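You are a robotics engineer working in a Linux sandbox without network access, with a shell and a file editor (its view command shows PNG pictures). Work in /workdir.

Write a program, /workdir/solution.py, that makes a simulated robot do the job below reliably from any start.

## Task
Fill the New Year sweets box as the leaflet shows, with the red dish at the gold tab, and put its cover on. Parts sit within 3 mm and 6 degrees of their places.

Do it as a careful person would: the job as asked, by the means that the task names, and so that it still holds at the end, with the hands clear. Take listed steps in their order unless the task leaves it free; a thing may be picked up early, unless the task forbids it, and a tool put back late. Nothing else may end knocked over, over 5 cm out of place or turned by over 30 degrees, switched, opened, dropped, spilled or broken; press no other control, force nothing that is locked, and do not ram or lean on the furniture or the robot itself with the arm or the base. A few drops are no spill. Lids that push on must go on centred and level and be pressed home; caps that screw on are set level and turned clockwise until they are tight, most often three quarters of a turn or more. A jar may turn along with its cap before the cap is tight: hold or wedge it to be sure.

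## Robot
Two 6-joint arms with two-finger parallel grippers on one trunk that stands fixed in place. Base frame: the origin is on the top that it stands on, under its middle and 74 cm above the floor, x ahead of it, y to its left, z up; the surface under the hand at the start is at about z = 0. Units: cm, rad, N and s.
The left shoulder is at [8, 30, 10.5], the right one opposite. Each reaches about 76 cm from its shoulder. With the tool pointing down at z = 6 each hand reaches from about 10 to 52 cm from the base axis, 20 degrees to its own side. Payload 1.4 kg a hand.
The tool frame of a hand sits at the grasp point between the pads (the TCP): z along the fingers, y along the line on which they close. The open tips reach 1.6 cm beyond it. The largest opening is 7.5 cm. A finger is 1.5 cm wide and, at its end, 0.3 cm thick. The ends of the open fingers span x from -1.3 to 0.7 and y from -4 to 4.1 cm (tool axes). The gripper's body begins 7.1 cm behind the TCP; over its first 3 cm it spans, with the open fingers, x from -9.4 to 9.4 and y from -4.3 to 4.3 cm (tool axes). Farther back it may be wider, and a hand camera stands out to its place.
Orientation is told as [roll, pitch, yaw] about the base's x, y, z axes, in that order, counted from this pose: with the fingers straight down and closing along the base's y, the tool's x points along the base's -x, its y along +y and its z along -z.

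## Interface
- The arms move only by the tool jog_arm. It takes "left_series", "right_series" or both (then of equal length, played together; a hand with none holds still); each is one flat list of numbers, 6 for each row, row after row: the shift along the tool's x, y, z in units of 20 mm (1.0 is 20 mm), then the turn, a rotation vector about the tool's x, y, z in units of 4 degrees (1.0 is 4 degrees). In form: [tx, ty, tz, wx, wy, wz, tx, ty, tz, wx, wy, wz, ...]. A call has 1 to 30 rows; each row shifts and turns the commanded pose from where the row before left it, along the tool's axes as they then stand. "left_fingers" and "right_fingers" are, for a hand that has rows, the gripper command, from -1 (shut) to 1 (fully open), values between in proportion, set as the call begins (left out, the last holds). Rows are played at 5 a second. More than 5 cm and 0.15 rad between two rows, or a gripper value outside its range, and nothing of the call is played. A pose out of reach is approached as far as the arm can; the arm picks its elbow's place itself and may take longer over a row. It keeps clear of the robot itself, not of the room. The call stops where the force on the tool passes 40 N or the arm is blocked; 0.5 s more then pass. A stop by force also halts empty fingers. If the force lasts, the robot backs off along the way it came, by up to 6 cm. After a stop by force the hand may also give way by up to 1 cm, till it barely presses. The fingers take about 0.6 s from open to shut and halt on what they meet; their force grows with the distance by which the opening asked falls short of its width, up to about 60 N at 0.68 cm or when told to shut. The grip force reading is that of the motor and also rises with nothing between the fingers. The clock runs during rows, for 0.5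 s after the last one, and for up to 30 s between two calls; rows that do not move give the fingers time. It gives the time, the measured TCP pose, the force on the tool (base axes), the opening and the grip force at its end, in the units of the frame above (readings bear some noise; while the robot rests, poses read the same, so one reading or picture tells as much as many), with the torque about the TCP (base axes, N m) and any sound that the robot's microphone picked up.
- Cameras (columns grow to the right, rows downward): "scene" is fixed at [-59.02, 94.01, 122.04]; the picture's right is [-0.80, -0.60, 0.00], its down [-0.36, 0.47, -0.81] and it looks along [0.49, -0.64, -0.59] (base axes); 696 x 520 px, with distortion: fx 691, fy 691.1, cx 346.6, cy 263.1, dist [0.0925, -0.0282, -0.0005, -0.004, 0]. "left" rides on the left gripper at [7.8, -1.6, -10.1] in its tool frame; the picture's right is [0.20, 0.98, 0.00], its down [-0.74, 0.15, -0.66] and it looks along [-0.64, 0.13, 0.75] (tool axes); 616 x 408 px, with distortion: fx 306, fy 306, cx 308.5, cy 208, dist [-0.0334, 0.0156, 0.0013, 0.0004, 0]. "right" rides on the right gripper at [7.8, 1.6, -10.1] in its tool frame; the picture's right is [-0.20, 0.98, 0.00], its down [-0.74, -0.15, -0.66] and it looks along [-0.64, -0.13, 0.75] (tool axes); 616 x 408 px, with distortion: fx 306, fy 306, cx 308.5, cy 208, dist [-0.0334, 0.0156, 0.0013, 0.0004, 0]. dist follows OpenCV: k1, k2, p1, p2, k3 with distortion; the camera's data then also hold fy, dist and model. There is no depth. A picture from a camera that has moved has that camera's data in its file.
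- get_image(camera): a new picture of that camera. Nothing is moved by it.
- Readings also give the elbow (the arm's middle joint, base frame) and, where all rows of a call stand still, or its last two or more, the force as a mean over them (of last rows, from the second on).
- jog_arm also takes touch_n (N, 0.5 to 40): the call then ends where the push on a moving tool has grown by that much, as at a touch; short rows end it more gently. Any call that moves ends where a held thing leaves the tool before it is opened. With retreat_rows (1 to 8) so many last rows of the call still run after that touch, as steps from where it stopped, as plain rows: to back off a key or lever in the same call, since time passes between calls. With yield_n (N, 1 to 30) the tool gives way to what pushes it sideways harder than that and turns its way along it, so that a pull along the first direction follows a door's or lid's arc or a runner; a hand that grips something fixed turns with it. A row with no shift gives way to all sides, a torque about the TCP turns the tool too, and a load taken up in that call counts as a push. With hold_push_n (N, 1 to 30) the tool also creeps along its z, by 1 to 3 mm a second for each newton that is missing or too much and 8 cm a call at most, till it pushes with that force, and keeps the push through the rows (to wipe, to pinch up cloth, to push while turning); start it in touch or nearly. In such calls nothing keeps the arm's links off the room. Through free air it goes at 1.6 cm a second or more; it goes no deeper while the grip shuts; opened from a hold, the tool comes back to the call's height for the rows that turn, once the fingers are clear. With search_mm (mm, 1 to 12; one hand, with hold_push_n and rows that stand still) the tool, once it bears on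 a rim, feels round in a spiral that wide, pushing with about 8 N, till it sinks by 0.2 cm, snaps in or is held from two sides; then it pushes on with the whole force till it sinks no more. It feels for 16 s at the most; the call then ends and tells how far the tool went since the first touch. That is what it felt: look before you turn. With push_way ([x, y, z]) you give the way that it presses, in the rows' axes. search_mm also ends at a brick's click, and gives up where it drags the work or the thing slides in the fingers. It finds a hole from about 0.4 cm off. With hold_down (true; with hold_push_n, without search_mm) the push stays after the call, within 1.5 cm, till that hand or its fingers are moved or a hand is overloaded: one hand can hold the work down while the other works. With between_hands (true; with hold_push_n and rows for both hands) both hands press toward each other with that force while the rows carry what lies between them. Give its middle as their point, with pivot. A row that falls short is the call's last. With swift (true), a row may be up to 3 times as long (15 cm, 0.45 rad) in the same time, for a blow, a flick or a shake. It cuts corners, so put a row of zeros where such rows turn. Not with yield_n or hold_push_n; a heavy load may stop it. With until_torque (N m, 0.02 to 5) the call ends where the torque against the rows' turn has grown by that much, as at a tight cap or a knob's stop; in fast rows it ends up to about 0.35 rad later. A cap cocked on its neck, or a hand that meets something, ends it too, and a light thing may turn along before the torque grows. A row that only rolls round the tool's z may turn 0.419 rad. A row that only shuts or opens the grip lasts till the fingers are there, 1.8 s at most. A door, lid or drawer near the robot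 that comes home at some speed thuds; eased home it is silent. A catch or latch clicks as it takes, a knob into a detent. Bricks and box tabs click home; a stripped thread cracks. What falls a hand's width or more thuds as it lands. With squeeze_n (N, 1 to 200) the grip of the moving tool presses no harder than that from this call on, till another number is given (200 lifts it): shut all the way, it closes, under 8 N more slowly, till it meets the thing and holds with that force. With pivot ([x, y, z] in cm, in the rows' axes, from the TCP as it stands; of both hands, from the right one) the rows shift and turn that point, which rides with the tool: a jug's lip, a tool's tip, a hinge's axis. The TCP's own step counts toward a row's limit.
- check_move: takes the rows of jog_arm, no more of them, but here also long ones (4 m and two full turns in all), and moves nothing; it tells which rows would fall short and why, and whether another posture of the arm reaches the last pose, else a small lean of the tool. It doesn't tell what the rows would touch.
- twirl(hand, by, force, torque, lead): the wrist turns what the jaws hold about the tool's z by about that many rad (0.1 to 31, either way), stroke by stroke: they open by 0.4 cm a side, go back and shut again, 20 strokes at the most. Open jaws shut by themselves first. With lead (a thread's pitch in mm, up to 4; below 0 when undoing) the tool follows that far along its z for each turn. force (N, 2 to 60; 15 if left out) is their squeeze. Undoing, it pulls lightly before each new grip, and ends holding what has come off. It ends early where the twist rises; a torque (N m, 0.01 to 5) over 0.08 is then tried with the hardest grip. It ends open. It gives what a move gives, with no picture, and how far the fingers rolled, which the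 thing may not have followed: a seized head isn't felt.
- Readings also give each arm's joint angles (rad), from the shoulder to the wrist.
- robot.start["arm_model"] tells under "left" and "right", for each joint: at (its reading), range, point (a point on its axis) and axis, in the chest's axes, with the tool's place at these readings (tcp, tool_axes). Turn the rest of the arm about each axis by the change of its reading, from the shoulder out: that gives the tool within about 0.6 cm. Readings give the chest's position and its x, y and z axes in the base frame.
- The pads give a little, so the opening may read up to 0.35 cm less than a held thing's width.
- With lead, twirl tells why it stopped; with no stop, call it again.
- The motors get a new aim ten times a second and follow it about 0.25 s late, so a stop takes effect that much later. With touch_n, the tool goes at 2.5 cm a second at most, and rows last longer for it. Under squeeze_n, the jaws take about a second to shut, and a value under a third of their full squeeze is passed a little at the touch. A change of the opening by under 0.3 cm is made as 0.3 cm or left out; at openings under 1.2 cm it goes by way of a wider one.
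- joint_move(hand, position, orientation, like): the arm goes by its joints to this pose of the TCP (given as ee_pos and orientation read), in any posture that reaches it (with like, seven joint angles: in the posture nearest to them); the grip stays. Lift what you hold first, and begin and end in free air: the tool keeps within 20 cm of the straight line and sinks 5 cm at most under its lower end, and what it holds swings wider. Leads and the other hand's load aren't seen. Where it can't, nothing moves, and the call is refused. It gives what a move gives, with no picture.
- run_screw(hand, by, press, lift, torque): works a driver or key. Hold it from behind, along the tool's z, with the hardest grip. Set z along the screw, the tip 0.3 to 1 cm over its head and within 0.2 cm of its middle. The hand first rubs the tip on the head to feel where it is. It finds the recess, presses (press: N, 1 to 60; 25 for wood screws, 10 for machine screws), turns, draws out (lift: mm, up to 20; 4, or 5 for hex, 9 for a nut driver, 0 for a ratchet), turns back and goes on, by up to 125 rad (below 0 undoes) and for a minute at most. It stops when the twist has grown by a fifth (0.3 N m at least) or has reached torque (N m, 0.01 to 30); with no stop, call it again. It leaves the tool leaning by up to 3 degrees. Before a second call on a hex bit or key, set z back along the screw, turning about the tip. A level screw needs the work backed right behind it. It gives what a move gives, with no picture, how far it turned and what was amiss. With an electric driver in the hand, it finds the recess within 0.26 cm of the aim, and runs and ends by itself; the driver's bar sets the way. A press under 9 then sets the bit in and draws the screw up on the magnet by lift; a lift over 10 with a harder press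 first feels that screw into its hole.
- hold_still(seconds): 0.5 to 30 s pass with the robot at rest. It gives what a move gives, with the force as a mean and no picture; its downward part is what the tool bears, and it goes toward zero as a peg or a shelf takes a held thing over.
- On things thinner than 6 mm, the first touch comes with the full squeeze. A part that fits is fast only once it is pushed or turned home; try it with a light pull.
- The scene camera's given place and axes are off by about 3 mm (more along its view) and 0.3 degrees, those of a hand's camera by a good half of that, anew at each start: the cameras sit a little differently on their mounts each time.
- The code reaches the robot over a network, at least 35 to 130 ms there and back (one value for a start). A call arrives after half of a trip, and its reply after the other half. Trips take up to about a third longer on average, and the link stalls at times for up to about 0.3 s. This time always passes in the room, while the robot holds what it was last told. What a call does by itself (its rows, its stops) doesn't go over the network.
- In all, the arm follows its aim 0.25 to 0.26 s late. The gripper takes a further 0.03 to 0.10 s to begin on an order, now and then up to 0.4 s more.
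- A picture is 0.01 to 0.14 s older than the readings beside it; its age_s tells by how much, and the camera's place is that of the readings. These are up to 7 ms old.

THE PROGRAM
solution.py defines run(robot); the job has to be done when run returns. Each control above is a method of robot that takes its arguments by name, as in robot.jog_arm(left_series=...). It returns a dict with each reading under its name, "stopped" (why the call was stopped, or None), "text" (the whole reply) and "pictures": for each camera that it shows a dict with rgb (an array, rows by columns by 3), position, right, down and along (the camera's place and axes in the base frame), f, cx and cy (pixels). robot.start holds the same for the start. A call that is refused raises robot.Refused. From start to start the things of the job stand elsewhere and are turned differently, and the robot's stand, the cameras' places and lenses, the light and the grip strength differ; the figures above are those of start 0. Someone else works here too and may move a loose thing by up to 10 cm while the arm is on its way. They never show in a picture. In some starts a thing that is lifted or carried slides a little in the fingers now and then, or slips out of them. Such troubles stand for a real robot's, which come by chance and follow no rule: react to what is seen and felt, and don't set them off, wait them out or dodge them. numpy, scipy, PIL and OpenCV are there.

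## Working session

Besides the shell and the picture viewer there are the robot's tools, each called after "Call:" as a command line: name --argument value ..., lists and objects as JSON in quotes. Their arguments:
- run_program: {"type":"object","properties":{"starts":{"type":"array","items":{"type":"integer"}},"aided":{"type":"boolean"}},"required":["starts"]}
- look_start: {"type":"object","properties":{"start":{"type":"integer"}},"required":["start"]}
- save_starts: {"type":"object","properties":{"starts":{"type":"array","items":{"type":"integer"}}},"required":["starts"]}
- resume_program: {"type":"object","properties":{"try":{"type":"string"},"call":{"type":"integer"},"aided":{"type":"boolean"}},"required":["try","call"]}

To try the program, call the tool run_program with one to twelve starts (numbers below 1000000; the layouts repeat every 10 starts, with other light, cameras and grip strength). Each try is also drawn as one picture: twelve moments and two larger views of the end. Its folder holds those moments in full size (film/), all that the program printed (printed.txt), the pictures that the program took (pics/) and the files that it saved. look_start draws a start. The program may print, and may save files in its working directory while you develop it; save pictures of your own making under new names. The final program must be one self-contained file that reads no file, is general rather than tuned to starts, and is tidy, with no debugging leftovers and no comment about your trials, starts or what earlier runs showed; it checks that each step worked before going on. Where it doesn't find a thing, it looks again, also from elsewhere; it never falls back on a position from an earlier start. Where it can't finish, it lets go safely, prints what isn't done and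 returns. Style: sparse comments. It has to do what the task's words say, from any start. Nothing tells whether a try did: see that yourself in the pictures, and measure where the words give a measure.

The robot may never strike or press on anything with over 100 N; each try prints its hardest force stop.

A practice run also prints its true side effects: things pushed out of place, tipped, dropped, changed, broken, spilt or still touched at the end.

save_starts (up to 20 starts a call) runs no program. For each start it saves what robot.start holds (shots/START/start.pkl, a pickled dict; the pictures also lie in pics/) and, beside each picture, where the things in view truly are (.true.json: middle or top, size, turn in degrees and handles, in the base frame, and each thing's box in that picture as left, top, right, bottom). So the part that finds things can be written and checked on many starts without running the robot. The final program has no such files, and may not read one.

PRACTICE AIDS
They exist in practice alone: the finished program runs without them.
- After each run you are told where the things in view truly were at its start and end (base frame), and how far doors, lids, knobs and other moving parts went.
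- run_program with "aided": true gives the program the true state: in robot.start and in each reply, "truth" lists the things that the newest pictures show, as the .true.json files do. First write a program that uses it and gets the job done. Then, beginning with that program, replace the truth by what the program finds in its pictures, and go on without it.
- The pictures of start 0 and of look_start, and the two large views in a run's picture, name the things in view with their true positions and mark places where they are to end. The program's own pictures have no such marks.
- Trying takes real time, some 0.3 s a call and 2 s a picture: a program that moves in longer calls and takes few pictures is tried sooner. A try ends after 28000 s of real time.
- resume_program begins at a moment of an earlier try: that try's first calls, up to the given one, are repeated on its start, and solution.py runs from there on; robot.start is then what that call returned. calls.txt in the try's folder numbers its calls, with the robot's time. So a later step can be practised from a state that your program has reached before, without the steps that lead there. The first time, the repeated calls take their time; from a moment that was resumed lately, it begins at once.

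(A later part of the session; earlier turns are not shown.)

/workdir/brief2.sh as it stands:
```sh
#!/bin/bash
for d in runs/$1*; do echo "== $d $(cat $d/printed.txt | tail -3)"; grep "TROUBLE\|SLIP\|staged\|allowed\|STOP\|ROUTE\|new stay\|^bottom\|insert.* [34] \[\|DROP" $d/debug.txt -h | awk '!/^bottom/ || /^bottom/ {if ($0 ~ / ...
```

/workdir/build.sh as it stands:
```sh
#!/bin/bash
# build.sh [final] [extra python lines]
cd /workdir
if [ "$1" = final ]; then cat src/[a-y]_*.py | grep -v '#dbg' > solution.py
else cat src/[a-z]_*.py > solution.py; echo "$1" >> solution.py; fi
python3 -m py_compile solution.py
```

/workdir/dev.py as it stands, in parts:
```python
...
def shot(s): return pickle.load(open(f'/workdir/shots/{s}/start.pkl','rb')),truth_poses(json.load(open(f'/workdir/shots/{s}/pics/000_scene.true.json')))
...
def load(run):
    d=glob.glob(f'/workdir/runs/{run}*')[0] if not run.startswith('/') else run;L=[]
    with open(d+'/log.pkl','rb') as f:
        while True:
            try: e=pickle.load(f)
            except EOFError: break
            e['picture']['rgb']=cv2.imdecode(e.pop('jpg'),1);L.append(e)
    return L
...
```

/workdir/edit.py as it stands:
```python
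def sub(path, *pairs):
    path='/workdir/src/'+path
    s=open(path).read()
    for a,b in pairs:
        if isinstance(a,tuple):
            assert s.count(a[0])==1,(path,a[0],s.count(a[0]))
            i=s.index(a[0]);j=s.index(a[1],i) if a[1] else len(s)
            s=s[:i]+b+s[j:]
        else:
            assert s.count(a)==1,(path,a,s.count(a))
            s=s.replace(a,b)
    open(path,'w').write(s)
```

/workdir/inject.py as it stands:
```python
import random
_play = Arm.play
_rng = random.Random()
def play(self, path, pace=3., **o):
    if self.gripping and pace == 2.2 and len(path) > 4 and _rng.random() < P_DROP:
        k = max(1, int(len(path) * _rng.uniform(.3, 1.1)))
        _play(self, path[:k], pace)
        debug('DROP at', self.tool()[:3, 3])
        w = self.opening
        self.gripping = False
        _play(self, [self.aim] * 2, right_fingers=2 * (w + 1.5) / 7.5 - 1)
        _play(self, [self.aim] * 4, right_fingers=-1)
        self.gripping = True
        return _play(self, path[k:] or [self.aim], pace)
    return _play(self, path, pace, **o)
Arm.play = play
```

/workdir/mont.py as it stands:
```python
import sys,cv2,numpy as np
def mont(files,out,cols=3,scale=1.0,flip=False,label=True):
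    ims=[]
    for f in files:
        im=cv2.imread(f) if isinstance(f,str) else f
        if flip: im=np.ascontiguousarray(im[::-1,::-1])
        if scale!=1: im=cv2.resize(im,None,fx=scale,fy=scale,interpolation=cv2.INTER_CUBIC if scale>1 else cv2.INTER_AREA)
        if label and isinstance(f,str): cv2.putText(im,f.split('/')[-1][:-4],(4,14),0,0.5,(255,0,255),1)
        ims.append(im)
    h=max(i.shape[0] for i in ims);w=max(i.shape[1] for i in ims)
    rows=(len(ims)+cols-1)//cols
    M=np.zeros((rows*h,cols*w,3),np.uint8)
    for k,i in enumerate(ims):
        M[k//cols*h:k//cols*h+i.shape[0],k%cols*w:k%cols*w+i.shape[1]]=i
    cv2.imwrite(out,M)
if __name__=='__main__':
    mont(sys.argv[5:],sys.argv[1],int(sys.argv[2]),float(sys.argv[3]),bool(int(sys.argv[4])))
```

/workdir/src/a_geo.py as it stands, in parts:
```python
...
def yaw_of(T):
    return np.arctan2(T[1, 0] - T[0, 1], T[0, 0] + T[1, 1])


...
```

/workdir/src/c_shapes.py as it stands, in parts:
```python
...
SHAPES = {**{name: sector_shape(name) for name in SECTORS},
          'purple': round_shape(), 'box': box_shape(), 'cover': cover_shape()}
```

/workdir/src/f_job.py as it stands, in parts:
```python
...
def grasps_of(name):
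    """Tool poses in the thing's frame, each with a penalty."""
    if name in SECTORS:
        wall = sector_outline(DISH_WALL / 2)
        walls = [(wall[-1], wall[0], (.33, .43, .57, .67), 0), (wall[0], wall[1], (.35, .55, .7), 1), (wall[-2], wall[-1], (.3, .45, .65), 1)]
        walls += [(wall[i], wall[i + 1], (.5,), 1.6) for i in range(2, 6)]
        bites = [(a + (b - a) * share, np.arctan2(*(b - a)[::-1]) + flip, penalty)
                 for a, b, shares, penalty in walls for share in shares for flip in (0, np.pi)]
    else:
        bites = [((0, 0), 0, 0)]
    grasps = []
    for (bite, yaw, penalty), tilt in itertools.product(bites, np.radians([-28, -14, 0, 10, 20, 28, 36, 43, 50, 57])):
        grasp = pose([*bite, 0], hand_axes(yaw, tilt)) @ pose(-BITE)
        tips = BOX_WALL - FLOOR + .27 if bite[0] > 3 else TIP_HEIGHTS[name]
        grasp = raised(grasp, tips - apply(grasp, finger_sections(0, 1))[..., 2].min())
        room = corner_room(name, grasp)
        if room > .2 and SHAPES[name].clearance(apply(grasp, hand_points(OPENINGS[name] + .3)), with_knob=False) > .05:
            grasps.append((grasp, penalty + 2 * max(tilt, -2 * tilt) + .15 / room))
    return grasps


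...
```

Call:
run_program --starts '[48,50,51,53,54,55,56,57,58,59,61,62]'

```text
start 48: the program ran to its end; ended at 418 s after 312 calls; force stops 0; side effects: none; picture: runs/022_start48/film.png
truly, at the start (base frame, cm): lacquer sweets box middle [26.1, -22.7, 1.5], turned 179.0 degrees; ginger dish middle [28.9, -63.1, 1.6], turned -75.0 degrees; lotus seed dish middle [48.7, -45.9, 1.6], turned 72.0 degrees; coconut dish middle [15.6, -48.3, 1.6], turned -98.0 degrees; melon seed dish middle [44.2, -65.6, 1.6], turned 77.0 degrees; kumquat dish middle [11.2, -67.9, 1.6], turned 42.0 degrees; winter melon dish middle [30.7, -45.6, 1.6], turned -68.0 degrees; peanut dish middle [49.5, -14.1, 2.5], turned -92.0 degrees; sweets box cover middle [41.9, 15.9, 4.2], turned -117.0 degrees; leaflet middle [65.7, -26.3, 13.3], turned -90.0 degrees
truly, at the end (base frame, cm): lacquer sweets box middle [25.8, -22.5, 1.5], turned 179.0 degrees; ginger dish middle [25.9, -15.3, 2.6], turned -1.0 degrees; lotus seed dish middle [18.8, -19.3, 2.6], turned 59.0 degrees; coconut dish middle [18.5, -27.6, 2.6], turned 119.0 degrees; melon seed dish middle [25.7, -31.8, 2.6], turned 180.0 degrees; kumquat dish middle [32.9, -27.9, 2.6], turned -121.0 degrees; winter melon dish middle [33.0, -19.4, 2.6], turned -61.0 degrees; peanut dish middle [25.7, -23.6, 3.5], turned -93.0 degrees; sweets box cover middle [25.6, -23.4, 5.2], turned 179.0 degrees; leaflet middle [65.7, -26.3, 13.3], turned -90.0 degrees; folded pink t-shirt middle [25.3, 90.7, 5.2], turned -90.0 degrees; folded white t-shirt middle [26.0, 90.7, 3.1], turned -89.0 degrees; folded blue t-shirt middle [24.7, 91.3, 1.0], turned -91.0 degrees

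start 50: the program ran to its end; ended at 461 s after 334 calls; force stops 0; side effects: none; picture: runs/022_start50/film.png
truly, at the start (base frame, cm): lacquer sweets box middle [29.0, -21.0, 1.5], turned -87.0 degrees; ginger dish middle [29.8, -64.0, 1.6], turned -102.0 degrees; lotus seed dish middle [47.0, -45.7, 1.6], turned 178.0 degrees; coconut dish middle [17.7, -42.3, 1.6], turned -175.0 degrees; melon seed dish middle [46.6, -62.1, 1.6], turned 4.0 degrees; kumquat dish middle [4.6, -59.8, 1.6], turned -125.0 degrees; winter melon dish middle [33.2, -43.4, 1.6], turned -106.0 degrees; peanut dish middle [50.0, -9.0, 2.5], turned -89.0 degrees; sweets box cover middle [28.5, 11.9, 4.2], turned -177.0 degrees
truly, at the end (base frame, cm): lacquer sweets box middle [29.0, -21.0, 1.5], turned -87.0 degrees; ginger dish middle [21.6, -21.4, 2.6], turned 93.0 degrees; lotus seed dish middle [26.1, -28.4, 2.6], turned 153.0 degrees; coconut dish middle [34.4, -27.9, 2.6], turned -147.0 degrees; melon seed dish middle [38.2, -20.6, 2.6], turned -87.0 degrees; kumquat dish middle [33.8, -13.5, 2.6], turned -27.0 degrees; winter melon dish middle [25.4, -14.0, 2.6], turned 33.0 degrees; peanut dish middle [29.8, -20.9, 3.5], turned -92.0 degrees; sweets box cover middle [29.8, -21.0, 5.2], turned 141.0 degrees; leaflet middle [65.2, -28.0, 13.3], turned -90.0 degrees; folded pink t-shirt middle [25.3, 90.7, 5.2], turned -90.0 degrees; folded white t-shirt middle [26.0, 90.7, 3.1], turned -89.0 degrees; folded blue t-shirt middle [24.7, 91.3, 1.0], turned -91.0 degrees

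start 51: the program ran to its end; ended at 438 s after 316 calls; force stops 0; side effects: none; picture: runs/022_start51/film.png
truly, at the start (base frame, cm): lacquer sweets box middle [26.9, -24.2, 1.5], turned -92.0 degrees; ginger dish middle [30.6, -61.7, 1.6], turned -86.0 degrees; lotus seed dish middle [45.1, -50.0, 1.6], turned -109.0 degrees; coconut dish middle [20.7, -46.0, 1.6], turned -95.0 degrees; melon seed dish middle [48.2, -69.8, 1.6], turned 66.0 degrees; kumquat dish middle [14.1, -59.9, 1.6], turned 5.0 degrees; winter melon dish middle [31.1, -45.8, 1.6], turned -91.0 degrees; peanut dish middle [48.8, -4.1, 2.5], turned -74.0 degrees; sweets box cover middle [42.0, 17.3, 4.2], turned -6.0 degrees
truly, at the end (base frame, cm): lacquer sweets box middle [27.0, -24.2, 1.5], turned -92.0 degrees; ginger dish middle [19.5, -24.1, 2.6], turned 89.0 degrees; lotus seed dish middle [23.5, -31.4, 2.6], turned 149.0 degrees; coconut dish middle [31.8, -31.5, 2.6], turned -151.0 degrees; melon seed dish middle [36.0, -24.4, 2.6], turned -91.0 degrees; kumquat dish middle [32.1, -17.2, 2.6], turned -31.0 degrees; winter melon dish middle [23.8, -17.0, 2.6], turned 29.0 degrees; peanut dish middle [27.8, -24.3, 3.5], turned -86.0 degrees; sweets box cover middle [28.0, -24.3, 5.2], turned -41.0 degrees; leaflet middle [65.9, -26.4, 13.3], turned -92.0 degrees

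start 53: the program ran to its end; ended at 533 s after 386 calls; force stops 0; side effects: none; picture: runs/022_start53/film.png
truly, at the start (base frame, cm): lacquer sweets box middle [29.1, -21.5, 1.5], turned -88.0 degrees; ginger dish middle [31.1, -72.0, 1.6], turned 84.0 degrees; lotus seed dish middle [45.9, -47.5, 1.6], turned -104.0 degrees; coconut dish middle [10.6, -46.8, 1.6], turned 34.0 degrees; melon seed dish middle [60.5, -60.1, 1.6], turned 11.0 degrees; kumquat dish middle [8.1, -65.8, 1.6], turned 144.0 degrees; winter melon dish middle [31.4, -52.1, 1.6], turned -83.0 degrees; peanut dish middle [49.9, -10.9, 2.5], turned -87.0 degrees; sweets box cover middle [36.0, 12.7, 4.2], turned 72.0 degrees; leaflet middle [65.7, -26.6, 13.3], turned -90.0 degrees
truly, at the end (base frame, cm): lacquer sweets box middle [29.1, -21.5, 1.5], turned -88.0 degrees; ginger dish middle [21.7, -21.9, 2.6], turned 92.0 degrees; lotus seed dish middle [26.1, -28.8, 2.6], turned 153.0 degrees; coconut dish middle [34.3, -28.5, 2.6], turned -148.0 degrees; melon seed dish middle [38.3, -21.2, 2.6], turned -88.0 degrees; kumquat dish middle [33.8, -14.1, 2.6], turned -28.0 degrees; winter melon dish middle [25.6, -14.5, 2.6], turned 32.0 degrees; peanut dish middle [29.9, -21.5, 3.5], turned -91.0 degrees; sweets box cover middle [30.0, -21.5, 5.2], turned 36.0 degrees; leaflet middle [65.7, -26.6, 13.3], turned -90.0 degrees

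start 54: the program ran to its end; ended at 419 s after 313 calls; force stops 0; side effects: none; picture: runs/022_start54/film.png
truly, at the start (base frame, cm): lacquer sweets box middle [29.7, -23.9, 1.5], turned -178.0 degrees; ginger dish middle [30.3, -64.0, 1.6], turned -89.0 degrees; lotus seed dish middle [46.0, -49.6, 1.6], turned -109.0 degrees; coconut dish middle [17.8, -52.4, 1.6], turned 11.0 degrees; melon seed dish middle [50.6, -64.3, 1.6], turned -156.0 degrees; kumquat dish middle [14.7, -64.8, 1.6], turned -152.0 degrees; winter melon dish middle [34.5, -50.7, 1.6], turned -88.0 degrees; peanut dish middle [50.3, -14.0, 2.5], turned -86.0 degrees; sweets box cover middle [39.3, 10.4, 4.2], turned -71.0 degrees
truly, at the end (base frame, cm): lacquer sweets box middle [29.7, -23.9, 1.5], turned -178.0 degrees; ginger dish middle [29.5, -16.4, 2.6], turned 2.0 degrees; lotus seed dish middle [22.5, -21.0, 2.6], turned 62.0 degrees; coconut dish middle [22.6, -29.2, 2.6], turned 122.0 degrees; melon seed dish middle [30.0, -33.1, 2.6], turned -178.0 degrees; kumquat dish middle [37.1, -28.8, 2.6], turned -118.0 degrees; winter melon dish middle [36.8, -20.5, 2.6], turned -56.0 degrees; peanut dish middle [29.7, -24.9, 3.5], turned -98.0 degrees; sweets box cover middle [29.7, -24.9, 5.2], turned -112.0 degrees; leaflet middle [66.2, -28.8, 13.3], turned -90.0 degrees

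start 55: the program ran to its end; ended at 457 s after 338 calls; force stops 0; side effects: none; picture: runs/022_start55/film.png
truly, at the start (base frame, cm): lacquer sweets box middle [29.1, -25.0, 1.5], turned -86.0 degrees; ginger dish middle [29.8, -63.4, 1.6], turned -84.0 degrees; lotus seed dish middle [42.2, -48.6, 1.6], turned -86.0 degrees; coconut dish middle [20.0, -47.0, 1.6], turned -87.0 degrees; melon seed dish middle [47.3, -72.9, 1.6], turned 23.0 degrees; kumquat dish middle [15.4, -62.9, 1.6], turned -131.0 degrees; winter melon dish middle [30.2, -47.2, 1.6], turned -92.0 degrees; peanut dish middle [50.0, -18.0, 2.5], turned -92.0 degrees; sweets box cover middle [36.3, 12.1, 4.2], turned -67.0 degrees
truly, at the end (base frame, cm): lacquer sweets box middle [29.1, -25.0, 1.5], turned -86.0 degrees; ginger dish middle [21.7, -25.6, 2.6], turned 93.0 degrees; lotus seed dish middle [26.4, -32.4, 2.6], turned 154.0 degrees; coconut dish middle [34.6, -31.9, 2.6], turned -146.0 degrees; melon seed dish middle [38.2, -24.5, 2.6], turned -86.0 degrees; kumquat dish middle [33.7, -17.6, 2.6], turned -26.0 degrees; winter melon dish middle [25.4, -18.2, 2.6], turned 34.0 degrees; peanut dish middle [29.9, -25.1, 3.5], turned -96.0 degrees; sweets box cover middle [30.0, -25.1, 5.2], turned -109.0 degrees; leaflet middle [65.7, -27.8, 13.3], turned -90.0 degrees

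start 56: the program ran to its end; ended at 467 s after 345 calls; force stops 0; side effects: none; picture: runs/022_start56/film.png
truly, at the start (base frame, cm): lacquer sweets box middle [27.9, -20.6, 1.5], turned -84.0 degrees; ginger dish middle [26.9, -67.1, 1.6], turned 134.0 degrees; lotus seed dish middle [44.9, -49.2, 1.6], turned 70.0 degrees; coconut dish middle [10.6, -47.2, 1.6], turned 38.0 degrees; melon seed dish middle [57.7, -63.8, 1.6], turned -33.0 degrees; kumquat dish middle [6.2, -61.8, 1.6], turned -177.0 degrees; winter melon dish middle [31.8, -52.0, 1.6], turned -89.0 degrees; peanut dish middle [49.5, -12.2, 2.5], turned -82.0 degrees; sweets box cover middle [38.4, 16.2, 4.2], turned 102.0 degrees
truly, at the end (base frame, cm): lacquer sweets box middle [27.9, -20.6, 1.5], turned -84.0 degrees; ginger dish middle [20.5, -21.4, 2.6], turned 96.0 degrees; lotus seed dish middle [25.5, -28.0, 2.6], turned 156.0 degrees; coconut dish middle [33.6, -27.1, 2.6], turned -143.0 degrees; melon seed dish middle [37.0, -19.5, 2.6], turned -83.0 degrees; kumquat dish middle [32.1, -12.9, 2.6], turned -23.0 degrees; winter melon dish middle [23.9, -14.0, 2.6], turned 36.0 degrees; peanut dish middle [28.7, -20.5, 3.5], turned -86.0 degrees; sweets box cover middle [28.7, -20.5, 5.2], turned 76.0 degrees; leaflet middle [65.9, -23.3, 13.3], turned -91.0 degrees; folded pink t-shirt middle [25.3, 90.7, 5.2], turned -90.0 degrees; folded white t-shirt middle [26.0, 90.7, 3.1], turned -89.0 degrees; folded blue t-shirt middle [24.7, 91.3, 1.0], turned -91.0 degrees

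start 57: the program ran to its end; ended at 432 s after 317 calls; force stops 0; side effects: none; picture: runs/022_start57/film.png
truly, at the start (base frame, cm): lacquer sweets box middle [30.3, -24.3, 1.5], turned -91.0 degrees; ginger dish middle [22.9, -74.8, 1.6], turned -14.0 degrees; lotus seed dish middle [45.2, -47.2, 1.6], turned -91.0 degrees; coconut dish middle [20.3, -46.0, 1.6], turned -99.0 degrees; melon seed dish middle [41.5, -64.5, 1.6], turned -88.0 degrees; kumquat dish middle [11.4, -60.4, 1.6], turned -19.0 degrees; winter melon dish middle [31.0, -50.1, 1.6], turned -91.0 degrees; peanut dish middle [50.3, -12.8, 2.5], turned -93.0 degrees; sweets box cover middle [38.3, 9.4, 4.2], turned -82.0 degrees
truly, at the end (base frame, cm): lacquer sweets box middle [30.3, -24.3, 1.5], turned -91.0 degrees; ginger dish middle [22.9, -24.2, 2.6], turned 88.0 degrees; lotus seed dish middle [26.8, -31.4, 2.6], turned 149.0 degrees; coconut dish middle [35.2, -31.5, 2.6], turned -151.0 degrees; melon seed dish middle [39.5, -24.4, 2.6], turned -91.0 degrees; kumquat dish middle [35.4, -17.3, 2.6], turned -31.0 degrees; winter melon dish middle [27.2, -17.1, 2.6], turned 29.0 degrees; peanut dish middle [31.1, -24.3, 3.5], turned -100.0 degrees; sweets box cover middle [31.1, -24.3, 5.2], turned -127.0 degrees; leaflet middle [66.0, -23.6, 13.3], turned -90.0 degrees

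start 58: the program ran to its end; ended at 410 s after 310 calls; force stops 0; side effects: none; picture: runs/022_start58/film.png
truly, at the start (base frame, cm): lacquer sweets box middle [26.1, -22.7, 1.5], turned 179.0 degrees; ginger dish middle [28.9, -63.1, 1.6], turned -75.0 degrees; lotus seed dish middle [48.7, -45.9, 1.6], turned 72.0 degrees; coconut dish middle [15.6, -48.3, 1.6], turned -98.0 degrees; melon seed dish middle [44.2, -65.6, 1.6], turned 77.0 degrees; kumquat dish middle [11.2, -67.9, 1.6], turned 42.0 degrees; winter melon dish middle [30.7, -45.6, 1.6], turned -68.0 degrees; peanut dish middle [49.5, -14.1, 2.5], turned -92.0 degrees; sweets box cover middle [41.9, 15.9, 4.2], turned -117.0 degrees; leaflet middle [65.7, -26.3, 13.3], turned -90.0 degrees
truly, at the end (base frame, cm): lacquer sweets box middle [25.8, -22.5, 1.5], turned 179.0 degrees; ginger dish middle [26.0, -15.1, 2.6], turned -1.0 degrees; lotus seed dish middle [18.7, -19.3, 2.6], turned 59.0 degrees; coconut dish middle [18.6, -27.5, 2.6], turned 119.0 degrees; melon seed dish middle [25.7, -31.8, 2.6], turned 180.0 degrees; kumquat dish middle [32.8, -27.8, 2.6], turned -121.0 degrees; winter melon dish middle [33.0, -19.4, 2.6], turned -61.0 degrees; peanut dish middle [25.7, -23.5, 3.5], turned -98.0 degrees; sweets box cover middle [25.5, -23.4, 5.2], turned 179.0 degrees; leaflet middle [65.7, -26.3, 13.3], turned -90.0 degrees; folded pink t-shirt middle [25.3, 90.7, 5.2], turned -90.0 degrees; folded white t-shirt middle [26.0, 90.7, 3.1], turned -89.0 degrees; folded blue t-shirt middle [24.7, 91.3, 1.0], turned -91.0 degrees

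start 59: the program ran to its end; ended at 406 s after 299 calls; force stops 0; side effects: none; picture: runs/022_start59/film.png
truly, at the start (base frame, cm): lacquer sweets box middle [27.5, -21.4, 1.5], turned -89.0 degrees; ginger dish middle [30.6, -63.4, 1.6], turned -85.0 degrees; lotus seed dish middle [46.8, -45.7, 1.6], turned 81.0 degrees; coconut dish middle [17.7, -43.2, 1.6], turned 30.0 degrees; melon seed dish middle [44.5, -60.6, 1.6], turned -176.0 degrees; kumquat dish middle [12.8, -64.8, 1.6], turned -23.0 degrees; winter melon dish middle [33.4, -46.3, 1.6], turned -89.0 degrees; peanut dish middle [49.1, -15.3, 2.5], turned -83.0 degrees; sweets box cover middle [36.7, 12.7, 4.2], turned -175.0 degrees
truly, at the end (base frame, cm): lacquer sweets box middle [27.5, -21.4, 1.5], turned -89.0 degrees; ginger dish middle [20.2, -21.6, 2.6], turned 91.0 degrees; lotus seed dish middle [24.3, -28.6, 2.6], turned 151.0 degrees; coconut dish middle [32.7, -28.6, 2.6], turned -149.0 degrees; melon seed dish middle [36.8, -21.3, 2.6], turned -88.0 degrees; kumquat dish middle [32.3, -14.2, 2.6], turned -29.0 degrees; winter melon dish middle [24.1, -14.2, 2.6], turned 31.0 degrees; peanut dish middle [28.4, -21.5, 3.5], turned -76.0 degrees; sweets box cover middle [28.3, -21.5, 5.2], turned 143.0 degrees; leaflet middle [66.0, -19.7, 13.3], turned -90.0 degrees

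start 61: the program ran to its end; ended at 421 s after 318 calls; force stops 0; side effects: none; picture: runs/022_start61/film.png
truly, at the start (base frame, cm): lacquer sweets box middle [26.9, -24.2, 1.5], turned -92.0 degrees; ginger dish middle [30.6, -61.7, 1.6], turned -86.0 degrees; lotus seed dish middle [45.1, -50.0, 1.6], turned -109.0 degrees; coconut dish middle [20.7, -46.0, 1.6], turned -95.0 degrees; melon seed dish middle [48.2, -69.8, 1.6], turned 66.0 degrees; kumquat dish middle [14.1, -59.9, 1.6], turned 5.0 degrees; winter melon dish middle [31.1, -45.8, 1.6], turned -91.0 degrees; peanut dish middle [48.8, -4.1, 2.5], turned -74.0 degrees; sweets box cover middle [42.0, 17.3, 4.2], turned -6.0 degrees
truly, at the end (base frame, cm): lacquer sweets box middle [27.0, -24.2, 1.5], turned -91.0 degrees; ginger dish middle [19.6, -24.1, 2.6], turned 88.0 degrees; lotus seed dish middle [23.5, -31.4, 2.6], turned 148.0 degrees; coconut dish middle [31.9, -31.5, 2.6], turned -151.0 degrees; melon seed dish middle [36.0, -24.5, 2.6], turned -91.0 degrees; kumquat dish middle [32.1, -17.2, 2.6], turned -31.0 degrees; winter melon dish middle [23.8, -17.0, 2.6], turned 29.0 degrees; peanut dish middle [27.9, -24.3, 3.5], turned -83.0 degrees; sweets box cover middle [28.0, -24.3, 5.2], turned -43.0 degrees; leaflet middle [65.9, -26.4, 13.3], turned -92.0 degrees

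start 62: the program ran to its end; ended at 451 s after 329 calls; force stops 0; side effects: none; picture: runs/022_start62/film.png
truly, at the start (base frame, cm): lacquer sweets box middle [26.2, -24.2, 1.5], turned -90.0 degrees; ginger dish middle [28.9, -62.8, 1.6], turned 76.0 degrees; lotus seed dish middle [51.2, -55.6, 1.6], turned -16.0 degrees; coconut dish middle [7.1, -50.7, 1.6], turned -115.0 degrees; melon seed dish middle [55.6, -70.9, 1.6], turned -70.0 degrees; kumquat dish middle [7.1, -65.7, 1.6], turned -98.0 degrees; winter melon dish middle [35.3, -45.7, 1.6], turned -80.0 degrees; peanut dish middle [48.9, -14.8, 2.5], turned -88.0 degrees; sweets box cover middle [35.3, 10.8, 4.2], turned 175.0 degrees
truly, at the end (base frame, cm): lacquer sweets box middle [26.2, -24.2, 1.5], turned -90.0 degrees; ginger dish middle [18.9, -24.2, 2.6], turned 91.0 degrees; lotus seed dish middle [23.1, -31.6, 2.6], turned 151.0 degrees; coconut dish middle [31.3, -31.4, 2.6], turned -150.0 degrees; melon seed dish middle [35.4, -24.1, 2.6], turned -89.0 degrees; kumquat dish middle [31.1, -17.0, 2.6], turned -29.0 degrees; winter melon dish middle [22.8, -17.2, 2.6], turned 30.0 degrees; peanut dish middle [27.0, -24.2, 3.5], turned -87.0 degrees; sweets box cover middle [27.0, -24.2, 5.2], turned 138.0 degrees; leaflet middle [65.9, -25.0, 13.3], turned -90.0 degrees
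```

```bash
cd /workdir; ./brief2.sh 022 | cut -c1-160
```

```text
== runs/022_start48 
  new stay yellow 1.6
  staged 6.13
== runs/022_start50 
  new stay red 6.09
  staged 5.47
== runs/022_start51 
  staged 6.93
  not allowed 2.81 [41.29 18.28  8.02] [ 26.91 -23.61   9.08]
== runs/022_start53 
insert 2.65 3 [ 1.23 -0.78 18.21] [-0.31  0.15  0.17] 0.25
insert 2.65 3 [-0.11  0.71 17.25] [-0.02 -0.16  0.66] 0.25
insert 2.65 3 [ 1.65  1.12 16.57] [ 0.4   0.32 -0.52] 0.25
insert 2.65 4 [ 0.85  0.53 16.1 ] [0.04 0.09 0.29] 0.25
STOP stopped in row 6 (right hand): the held thing left the tool; the commanded pose is now the measured one [] [  5.05 -62.62   8.19] 0.0
SLIPPED white it has slipped out of the fingers
  staged 7.59
  new stay yellow 6.67
  staged 6.63
  new stay yellow 2.34
  staged 6.5
== runs/022_start54 
  staged 5.84
== runs/022_start55 
STOP stopped in row 5 (right hand): the held thing left the tool; the commanded pose is now the measured one [] [ 18.79 -50.37   7.01] 0.0
SLIPPED blue it has slipped out of the fingers
  staged 6.83
== runs/022_start56 
  staged 6.4
insert 3.5 3 [ 1.03  0.45 23.  ] [ 0.31 -0.03 -0.  ] 2.52
== runs/022_start57 
TROUBLE red the fingers did not shut on it
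== runs/022_start58 
  staged 6.12
== runs/022_start59 
TROUBLE cover it is not in sight
  new stay cover 9.75
== runs/022_start61 
  staged 6.86
NO ROUTE [ 26.4  -24.25  17.84]
NO ROUTE [ 26.45 -24.49  17.84]
== runs/022_start62 
  staged 5.62
  staged 7.66
```

```bash
cd /workdir; grep -B12 -A3 "TROUBLE red" runs/022_start57/debug.txt | cut -c1-170; echo; grep -v "^  arrive\|^  lower\|follow\|as seated" runs/022_start53/debug.txt | sed -n '/STATE yellow/,/STATE purple/p' | cut -c1-170 | head -40; echo;  grep -v "^  arrive\|^  lower\|as seated" runs/022_start61/debug.txt | sed -n '/^inspected/,$p' | cut -c1-170
```

```text
red [ 23.11 -74.62] 77.17
STATE red clock 46.4 pictures 8
plan red 68 direct 4.4
LOOK 9 t 58.7 tcp [ 22.9  -77.89   8.27] red:0.78/93 blue:0.97/30
pick red [ 0.46  0.17  0.13  0.    0.   -0.01] grasp [-3.6  -0.19  3.32] 14.0 lean 0.03
  arrive [ 3.34  1.47 -4.64] [ 6.25  9.67 -5.49  5.17  2.91  2.45]
  arrive [ 0.83 -0.44 -1.63] [  8.94  16.24 -14.14  10.32   7.81   5.1 ]
  lower 1.12 [-2.2  -0.37 -0.84] [0.6, -2.3, 0.4] 2.02
  lower 0.0 [-1.71  0.27  2.6 ] [-0.1, -1.5, 2.5] 2.02
  lower 0 [-0.41  0.77  2.6 ] [0.2, -2.4, 1.2] 2.02
  lower 0 [0.09 0.88 2.21] [-0.1, 2.0, 0.2] 2.02
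gripped 0.67 51.0 [-1.1, 0.3, 1.1] [0.41 0.1  3.6 ]
TROUBLE red the fingers did not shut on it
LOOK 10 t 78.0 tcp [ 21.03 -68.37  13.23] red:0.85/143 yellow:0.96/30
inspected set()
plan red 73 direct 4.28

STATE yellow clock 350.6 pictures 65
plan yellow 14 direct inf
  staged 7.59
  sought yellow ['0.02/3', '0.99/76', '0.61/48', '0.14/10', '0.09/6']
  new stay yellow 6.67
LOOK 66 t 359.1 tcp [ 56.07 -61.65   8.29] yellow:0.99/76
pick yellow [2.61 6.14 0.03 0.   0.   0.01] grasp [-0.97  3.72  3.43] 43.0 lean 0.26
plan yellow 33 direct 6.84
  staged 6.63
  sought yellow ['0.06/9', '0.92/127', '0.17/26', '0.21/24', '0.11/14']
  new stay yellow 2.34
LOOK 67 t 363.1 tcp [ 49.34 -60.04   7.76] yellow:0.92/127
pick yellow [1.11 2.06 0.09 0.   0.01 0.  ] grasp [0.04 4.3  3.49] 28.0 lean 0.39
plan yellow 40 direct 6.37
  staged 6.5
LOOK 68 t 367.6 tcp [ 46.72 -59.39   8.37] yellow:0.84/123
pick yellow [-0.09  0.04  0.05  0.    0.01  0.  ] grasp [-0.05  4.25  3.46] 20.0 lean 0.31
gripped 0.25 58.3 [2.1, -0.6, 0.2] [-0.47 -0.44 -0.98]
LOOK 69 t 378.0 tcp [ 46.36 -59.36   9.83] yellow:0.76/89
in hand [-0.8   0.23  1.03] [-0.37  0.24  0.44] 0.25
LOOK 70 t 381.6 tcp [ 37.36 -52.03  10.28] yellow:0.82/95
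LOOK 71 t 391.3 tcp [ 37.66 -51.62   7.5 ] yellow:0.93/132
plan yellow 106 direct 2.63
LOOK 72 t 397.8 tcp [ 43.48 -50.92   7.88] yellow:0.77/100
pick yellow [ 0.12 -0.06 -0.13  0.    0.   -0.01] grasp [-3.6  -0.41  3.25] 0.0 lean 0.24
gripped 0.25 57.8 [-1.0, -0.8, 2.7] [-0.09 -0.46  0.4 ]
LOOK 73 t 409.4 tcp [ 43.36 -51.18  10.22] yellow:0.75/82
in hand [ 0.47 -0.33  0.1 ] [1.2  0.36 0.29] 0.25
LOOK 74 t 422.0 tcp [ 33.29 -21.76  10.58] yellow:0.99/106 box:0.69/284 purple:0.73/78
LOOK 75 t 426.8 tcp [ 33.51 -21.55   7.96] yellow:0.97/104 box:0.72/278 purple:0.73/97
insert 4.7 0 [-1.33  2.93 38.33] [-0.03  0.19  0.9 ] 0.25
LOOK 76 t 428.7 tcp [ 33.66 -21.68   7.87] yellow:0.97/103 box:0.74/279 purple:0.73/97
insert 4.7 1 [ 0.54  1.34 37.53] [ 0.23 -0.13  0.07] 0.25
LOOK 77 t 432.0 tcp [ 33.64 -21.81   5.79] yellow:0.97/88 box:0.77/270 purple:0.68/89
insert 2.65 0 [-0.66 -0.51 18.43] [ 0.07 -0.23 -0.15] 0.25
LOOK 78 t 437.2 tcp [ 33.65 -21.77   4.1 ] yellow:0.92/78 box:0.76/242 purple:0.73/54
bottom [-0.56 -0.89  2.  ] [-0.19 -0.48 -0.33]
seated? yellow [ 0.87 -0.16 -0.3 ] [-0.06  0.11  0.04]
LOOK 79 t 441.5 tcp [ 33.83 -21.92   8.5 ] box:0.69/256 yellow:0.89/98 purple:0.64/81
STATE purple clock 441.5 pictures 79

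inspected set()
plan cover 2 direct 2.8
LOOK 67 t 371.0 tcp [41.89 17.17 12.71] cover:0.83/106
pick cover [-0.27 -0.16  0.27  0.02  0.    0.  ] grasp [-0.48 -0.58  8.02] 50.0 lean 1.12
gripped 2.52 55.2 [-1.0, -2.2, -0.5] [ 0.02 -1.16 -2.71]
  follow cover ['0.73/91']
LOOK 68 t 383.6 tcp [40.84 16.18 15.58] cover:0.73/91
in hand [5.54 4.68 1.38] [ 0.37 -0.26  0.  ] 2.52
NO ROUTE [ 26.4  -24.25  17.84]
NO ROUTE [ 26.45 -24.49  17.84]
  follow cover ['0.46/53', '0.71/85']
LOOK 69 t 392.2 tcp [ 26.19 -23.96  16.69] cover:0.71/85 box:0.67/170
  follow cover ['0.84/102']
LOOK 70 t 394.8 tcp [ 26.61 -24.63  16.3 ] cover:0.84/102 box:0.82/259
  follow cover ['0.81/98']
LOOK 71 t 396.1 tcp [ 26.57 -24.54  16.3 ] cover:0.81/98 box:0.80/253
  follow cover ['0.85/103']
LOOK 72 t 397.5 tcp [ 26.56 -24.53  16.26] cover:0.85/103 box:0.79/251
  follow cover ['0.78/95']
LOOK 73 t 402.1 tcp [ 27.26 -24.47  12.68] cover:0.78/95 box:0.70/323
insert 4.8 0 [ 0.75 -0.83 34.5 ] [ 0.36 -0.45  0.  ] 2.52
  follow cover ['0.67/59']
LOOK 74 t 403.8 tcp [ 27.25 -24.46  11.6 ] cover:0.67/59 box:0.71/382
insert 3.5 0 [ 1.76 -0.17 23.22] [ 0.21 -0.58 -0.  ] 2.52
  follow cover ['0.66/56']
LOOK 75 t 406.9 tcp [ 27.17 -24.34  11.67] cover:0.66/56 box:0.73/397
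insert 3.5 1 [ 0.3   0.36 23.88] [-0.   -0.09 -0.  ] 2.52
  follow cover ['0.61/51', '0.58/47', '0.49/42', '0.12/11', '0.30/20', '0.29/16', '0.14/5', '0.29/24', '0.27/22', '0.15/13']
  sought box ['0.59/383', '0.06/38', '0.05/38', '0.04/29', '0.04/29', '0.04/26', '0.59/382']
LOOK 76 t 412.0 tcp [ 27.29 -24.4    9.24] cover:0.61/51 box:0.59/383
bottom [ 3.26  1.71 -0.88] [ 0.24 -0.24  0.  ]
seated? cover [-0.91  0.3  -0.48] [-0.02 -0.24 -0.  ]
LOOK 77 t 417.8 tcp [ 28.19 -24.31  14.26] box:0.66/192 cover:0.82/64
```

```bash
cd /workdir; python3 - <<'E'
from dev import *
L=load('022_start58')
for i,e in enumerate(L):
    if 'box' in e['fits'] and i>9:
        T=e['camera']@e['fits']['box'][0]
        if not e['held'] : print(i,list(e['in_box']),T[:3,3],round(np.degrees(yaw_of(T)),1))
E
grep "^pick\|^bottom\|STATE" runs/022_start58/debug.txt | cut -c1-150; grep "^  lower" runs/022_start58/debug.txt | awk '{s=$0; gsub(/[\[\],]/," ",s); split(s,a," "); if (a[8]>4 || a[6]^2+a[7]^2>16) print}'
```

```text
17 ['red'] [ 23.24 -25.26   0.01] 89.5
24 ['red', 'blue'] [ 23.3  -25.37   0.02] 89.8
25 ['red', 'blue'] [ 23.14 -24.99  -0.32] 88.8
31 ['red', 'blue', 'green'] [ 22.88 -25.09   0.14] 89.7
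39 ['red', 'blue', 'green', 'pink'] [ 22.86 -25.23   0.01] 89.6
47 ['red', 'blue', 'green', 'pink', 'white'] [ 22.92 -25.19   0.07] 89.7
59 ['red', 'blue', 'green', 'pink', 'white', 'yellow'] [ 22.9  -25.28   0.05] 89.5
66 ['red', 'blue', 'green', 'pink', 'white', 'yellow', 'purple'] [ 23.06 -25.18   0.05] 89.5
67 ['red', 'green', 'pink', 'white', 'purple', 'blue', 'yellow'] [ 23.09 -25.17   0.04] 89.6
76 ['red', 'green', 'pink', 'white', 'purple', 'blue', 'yellow', 'cover'] [ 23.1 -25.2   0. ] 89.5
STATE red clock 42.4 pictures 9
pick red [-0.1  -0.3   0.04 -0.    0.   -0.  ] grasp [-3.6   0.56  3.38] 10.0 lean 0.28
bottom [ 0.05 -0.88  1.27] [ 0.1  -0.1   0.24]
STATE blue clock 87.5 pictures 17
pick blue [ 0.03  0.02  0.11 -0.    0.   -0.  ] grasp [-3.6   0.41  3.25] 0.0 lean 0.24
bottom [-0.18  0.68  1.63] [ 0.04 -0.05 -0.07]
STATE green clock 132.6 pictures 24
pick green [ 0.09  0.31 -0.05  0.   -0.   -0.02] grasp [ 3.53 -0.86  3.9 ] 0.0 lean 0.08
bottom [0.1  0.49 0.88] [ 0.69  0.11 -0.91]
STATE pink clock 168.6 pictures 31
pick pink [-0.14 -0.01  0.   -0.    0.    0.02] grasp [-3.6   0.41  3.25] 0.0 lean 0.11
bottom [-1.09 -0.01  0.27] [ 0.28  0.05 -0.25]
STATE white clock 209.3 pictures 39
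pick white [ 0.35 -0.51  0.53  0.01 -0.01 -0.03] grasp [-3.6  -0.41  3.25] 0.0 lean 0.68
bottom [-1.05 -1.17  1.3 ] [-0.21 -0.26 -0.5 ]
STATE yellow clock 254.1 pictures 47
pick yellow [-0.06 -0.17  0.24  0.01 -0.   -0.01] grasp [-0.05 -4.25  3.46] 20.0 lean 0.56
pick yellow [ 0.   -0.13  0.09  0.01 -0.    0.  ] grasp [-3.6  -0.56  3.38] 10.0 lean 0.62
bottom [ 0.27 -0.04  1.35] [ 0.05 -0.41 -0.03]
STATE purple clock 320.1 pictures 59
pick purple [-0.24  0.07  0.03  0.01  0.   -0.  ] grasp [ 0.   -0.4   4.61] 20.0 lean 0.36
bottom [ 0.09 -0.22  0.29] [ 0.03 -0.09 -0.  ]
STATE cover clock 356.7 pictures 66
pick cover [-0.07  0.24  0.22  0.02 -0.    0.  ] grasp [-0.59 -0.34  8.08] 43.0 lean 0.99
bottom [3.8  0.68 1.76] [ 0.45 -3.47 -0.  ]
  lower 0 [ 0.59 -0.39  2.15] [0.0, 1.7, 4.1] 0.26
  lower 0.0 [ 0.24 -0.52  1.72] [0.5, 1.4, 4.4] 0.26
```

```bash
cd /workdir; for s in 58 48 57 53; do grep -A9 "^cal" runs/022_start$s/debug.txt | cut -c1-150 | tr '\n' ';'; echo; done; python3 - <<'E'
from dev import *
import os
for d in sorted(glob.glob('runs/02[02]*')):
    run=os.path.basename(d);L=load(run);st=int(run.split('start')[1]);tr=shot(st%10)[1]
    e=[e for e in L if e.get('held')=='red'][0];z=L[-1]
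    err=[e['poses'][n][:2,3]-tr[n][:2,3] for n in('box','purple','cover','yellow')]
    print(run,*err,'shift',e['cal'][6:9],np.degrees(e['cal'][0]).round(1),'leaflet',e['leaflet'][:2,3])
E
```

```text
cal [-0.17  0.07 -5.97  4.61 -1.32  0.74] [-2.97 -2.14 -2.27] [ 0.02  0.07 -0.03] [-0.2   0.1   0.08];red [ 26.24 -65.01] 15.97;green [ 46.31 -47.41] 163.0;blue [ 12.74 -50.13] -6.94;yellow [ 41.71 -67.4 ] 166.71;white [  8.39 -70.32] 133.85;pink [ 27.99 -47.27] 22.75;purple [ 46.36 -15.94] -7.72;box [ 23.25 -25.41] 89.69;cover [39.71 14.89] -37.21;
cal [ 0.1  -0.11 -2.01  0.77 -0.93  2.1 ] [-0.2  -0.38 -0.53] [-0.14 -0.09 -0.13] [0.15 0.07 0.11];red [ 29.23 -63.59] 14.61;green [ 49.11 -45.88] 161.47;blue [ 15.64 -48.16] -8.16;yellow [ 44.54 -65.79] 166.3;white [ 11.24 -68.33] 131.94;pink [ 30.8  -45.61] 22.98;box [ 26.32 -23.71] 88.54;cover [42.47 17.  ] 83.34;purple [ 49.91 -14.34] -104.09;
cal [ 0.62  0.63 -2.31  2.77  1.    5.1 ] [ 0.24  0.47 -0.74] [-0.18  0.06 -0.  ] [0.05 0.02 0.1 ];green [ 45.63 -46.1 ] 0.28;blue [ 20.45 -45.2 ] -8.25;yellow [ 41.57 -63.69] 3.19;white [ 11.09 -59.97] 71.46;pink [ 31.29 -49.13] -0.85;purple [ 50.14 -11.41] 126.1;box [ 31.1  -23.29] 179.68;cover [37.94 10.84] -2.76;red [ 23.11 -74.62] 77.17;
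cal [-0.55  0.24 -2.97  1.07 -1.43  1.57] [-1.61 -0.37 -0.81] [-0.03 -0.06 -0.16] [-0.    0.02  0.03];red [ 29.94 -72.54] 173.83;green [ 44.91 -47.45] -16.76;blue [  9.39 -47.22] 124.58;yellow [ 59.34 -60.28] 100.79;white [  6.79 -66.1 ] -126.34;pink [ 30.31 -52.53] 6.79;purple [ 48.65 -11.09] -101.24;box [ 29.06 -21.55] -177.92;cover [35.11 13.  ] 20.76;
020_start39 [-0.43  0.38] [-0.27  0.28] [-0.04  0.62] [-1.06 -0.22] shift [-0.15  1.   -1.15] -0.8 leaflet [ 56. -20.]
020_start40 [-0.5   0.75] [-0.59  1.21] [-0.63  1.2 ] [0.02 0.78] shift [ 1.44  0.53 -0.78] 0.4 leaflet [ 56. -28.]
020_start41 [-0.53  1.98] [-0.53  1.79] [-0.45  2.38] [-0.93  1.32] shift [-0.98  1.98 -1.47] -0.3 leaflet [ 56. -25.]
020_start42 [-0.86  0.57] [-0.85  0.81] [-0.76  1.27] [-0.7   0.14] shift [-0.62  0.36 -0.44] -0.2 leaflet [ 56. -25.]
020_start43 [-0.46  0.17] [-0.34  0.04] [-0.29  0.71] [-0.31 -0.06] shift [-1.1  -0.1  -0.16] -0.6 leaflet [ 57. -26.]
020_start44 [-0.19  1.64] [-0.19  1.78] [-0.45  2.22] [-0.2   1.05] shift [ 0.28  1.5  -1.15] -0.1 leaflet [ 57. -28.]
020_start45 [-0.68  0.91] [-0.58  1.09] [-1.18  1.7 ] [-0.59  0.27] shift [-0.93  0.13 -0.26] -0.3 leaflet [ 56. -28.]
020_start46 [-0.09  0.38] [0.09 0.28] [0.19 0.74] [ 0.08 -0.27] shift [0.28 0.35 0.2 ] -0.1 leaflet [ 57. -23.]
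020_start47 [0.09 1.35] [0.06 1.51] [-0.14  1.55] [-0.    1.11] shift [ 0.49  0.92 -1.44] 0.4 leaflet [ 57. -23.]
020_start48 [0.38 0.43] [0.52 0.41] [0.15 1.11] [ 0.21 -0.58] shift [-0.48 -0.08  0.07] -0.3 leaflet [ 57. -26.]
020_start49 [-0.2   1.45] [-0.24  1.27] [-0.63  1.71] [-0.13  0.96] shift [ 0.17  1.6  -0.98] 0.0 leaflet [ 57. -19.]
020_start52 [-0.66  0.55] [-0.62  0.6 ] [-0.33  1.19] [-0.67 -0.05] shift [-0.42  0.31  0.02] -0.7 leaflet [ 56. -25.]
022_start48 [ 0.19 -0.04] [0.25 0.02] [0.48 0.99] [ 0.36 -0.59] shift [-0.31 -0.38  0.01] -0.1 leaflet [ 57. -26.]
022_start50 [ 0.62 -0.05] [ 1.07 -0.13] [0.79 0.28] [ 0.68 -0.25] shift [ 2.44 -0.08 -0.4 ] -0.1 leaflet [ 57. -27.]
022_start51 [-0.21  0.84] [-0.15  1.36] [-0.47  1.43] [-0.07  0.52] shift [-0.63  0.56 -1.2 ] 0.5 leaflet [ 57. -26.]
022_start53 [-0.93 -0.05] [-1.23 -0.16] [-0.88  0.26] [-1.18 -0.25] shift [-1.62 -0.41 -0.65] -0.7 leaflet [ 55. -27.]
022_start54 [0.29 0.65] [0.72 0.82] [-0.05  0.96] [0.2  0.19] shift [ 0.9   0.54 -1.97] -0.0 leaflet [ 58. -29.]
022_start55 [-0.62  0.79] [-0.88  0.94] [-0.96  1.42] [-0.34  0.67] shift [-0.62  0.15 -0.4 ] -0.3 leaflet [ 56. -27.]
022_start56 [-0.6  -0.33] [-0.44 -0.46] [-0.34 -0.09] [-0.72 -0.87] shift [-0.28 -0.2  -0.16] -0.2 leaflet [ 56. -24.]
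022_start57 [-0.    1.07] [-0.3   1.24] [-0.41  1.19] [0.11 1.07] shift [ 0.5   0.51 -1.47] 0.6 leaflet [ 57. -23.]
022_start58 [-2.73 -1.56] [-2.9  -1.63] [-2.28 -0.79] [-2.63 -2.04] shift [-3.14 -2.   -0.52] -0.3 leaflet [ 54. -28.]
022_start59 [-0.17  1.11] [-0.56  1.  ] [-0.56  1.53] [-0.32  0.42] shift [ 0.    1.12 -0.6 ] 0.1 leaflet [ 57. -19.]
022_start61 [-0.03  0.13] [-0.01  0.4 ] [-0.    0.78] [-0.1  -0.34] shift [-0.54 -0.07 -0.32] 0.1 leaflet [ 57. -26.]
022_start62 [-0.77  0.92] [-0.96  1.12] [-0.79  1.24] [-0.55  0.63] shift [-0.56  0.69 -0.18] -0.5 leaflet [ 56. -25.]
```

```bash
cd /workdir; python3 - <<'E'
from edit import sub
sub('f_job.py',("if room > .2 and SHAPES","if room > .35 and SHAPES"),("+ .15 / room))","+ .2 / room))"))
E
cp -r src old/src_022; ./build.sh "P_DROP=.3
$(cat inject.py)"
```

```text
(no output)
```

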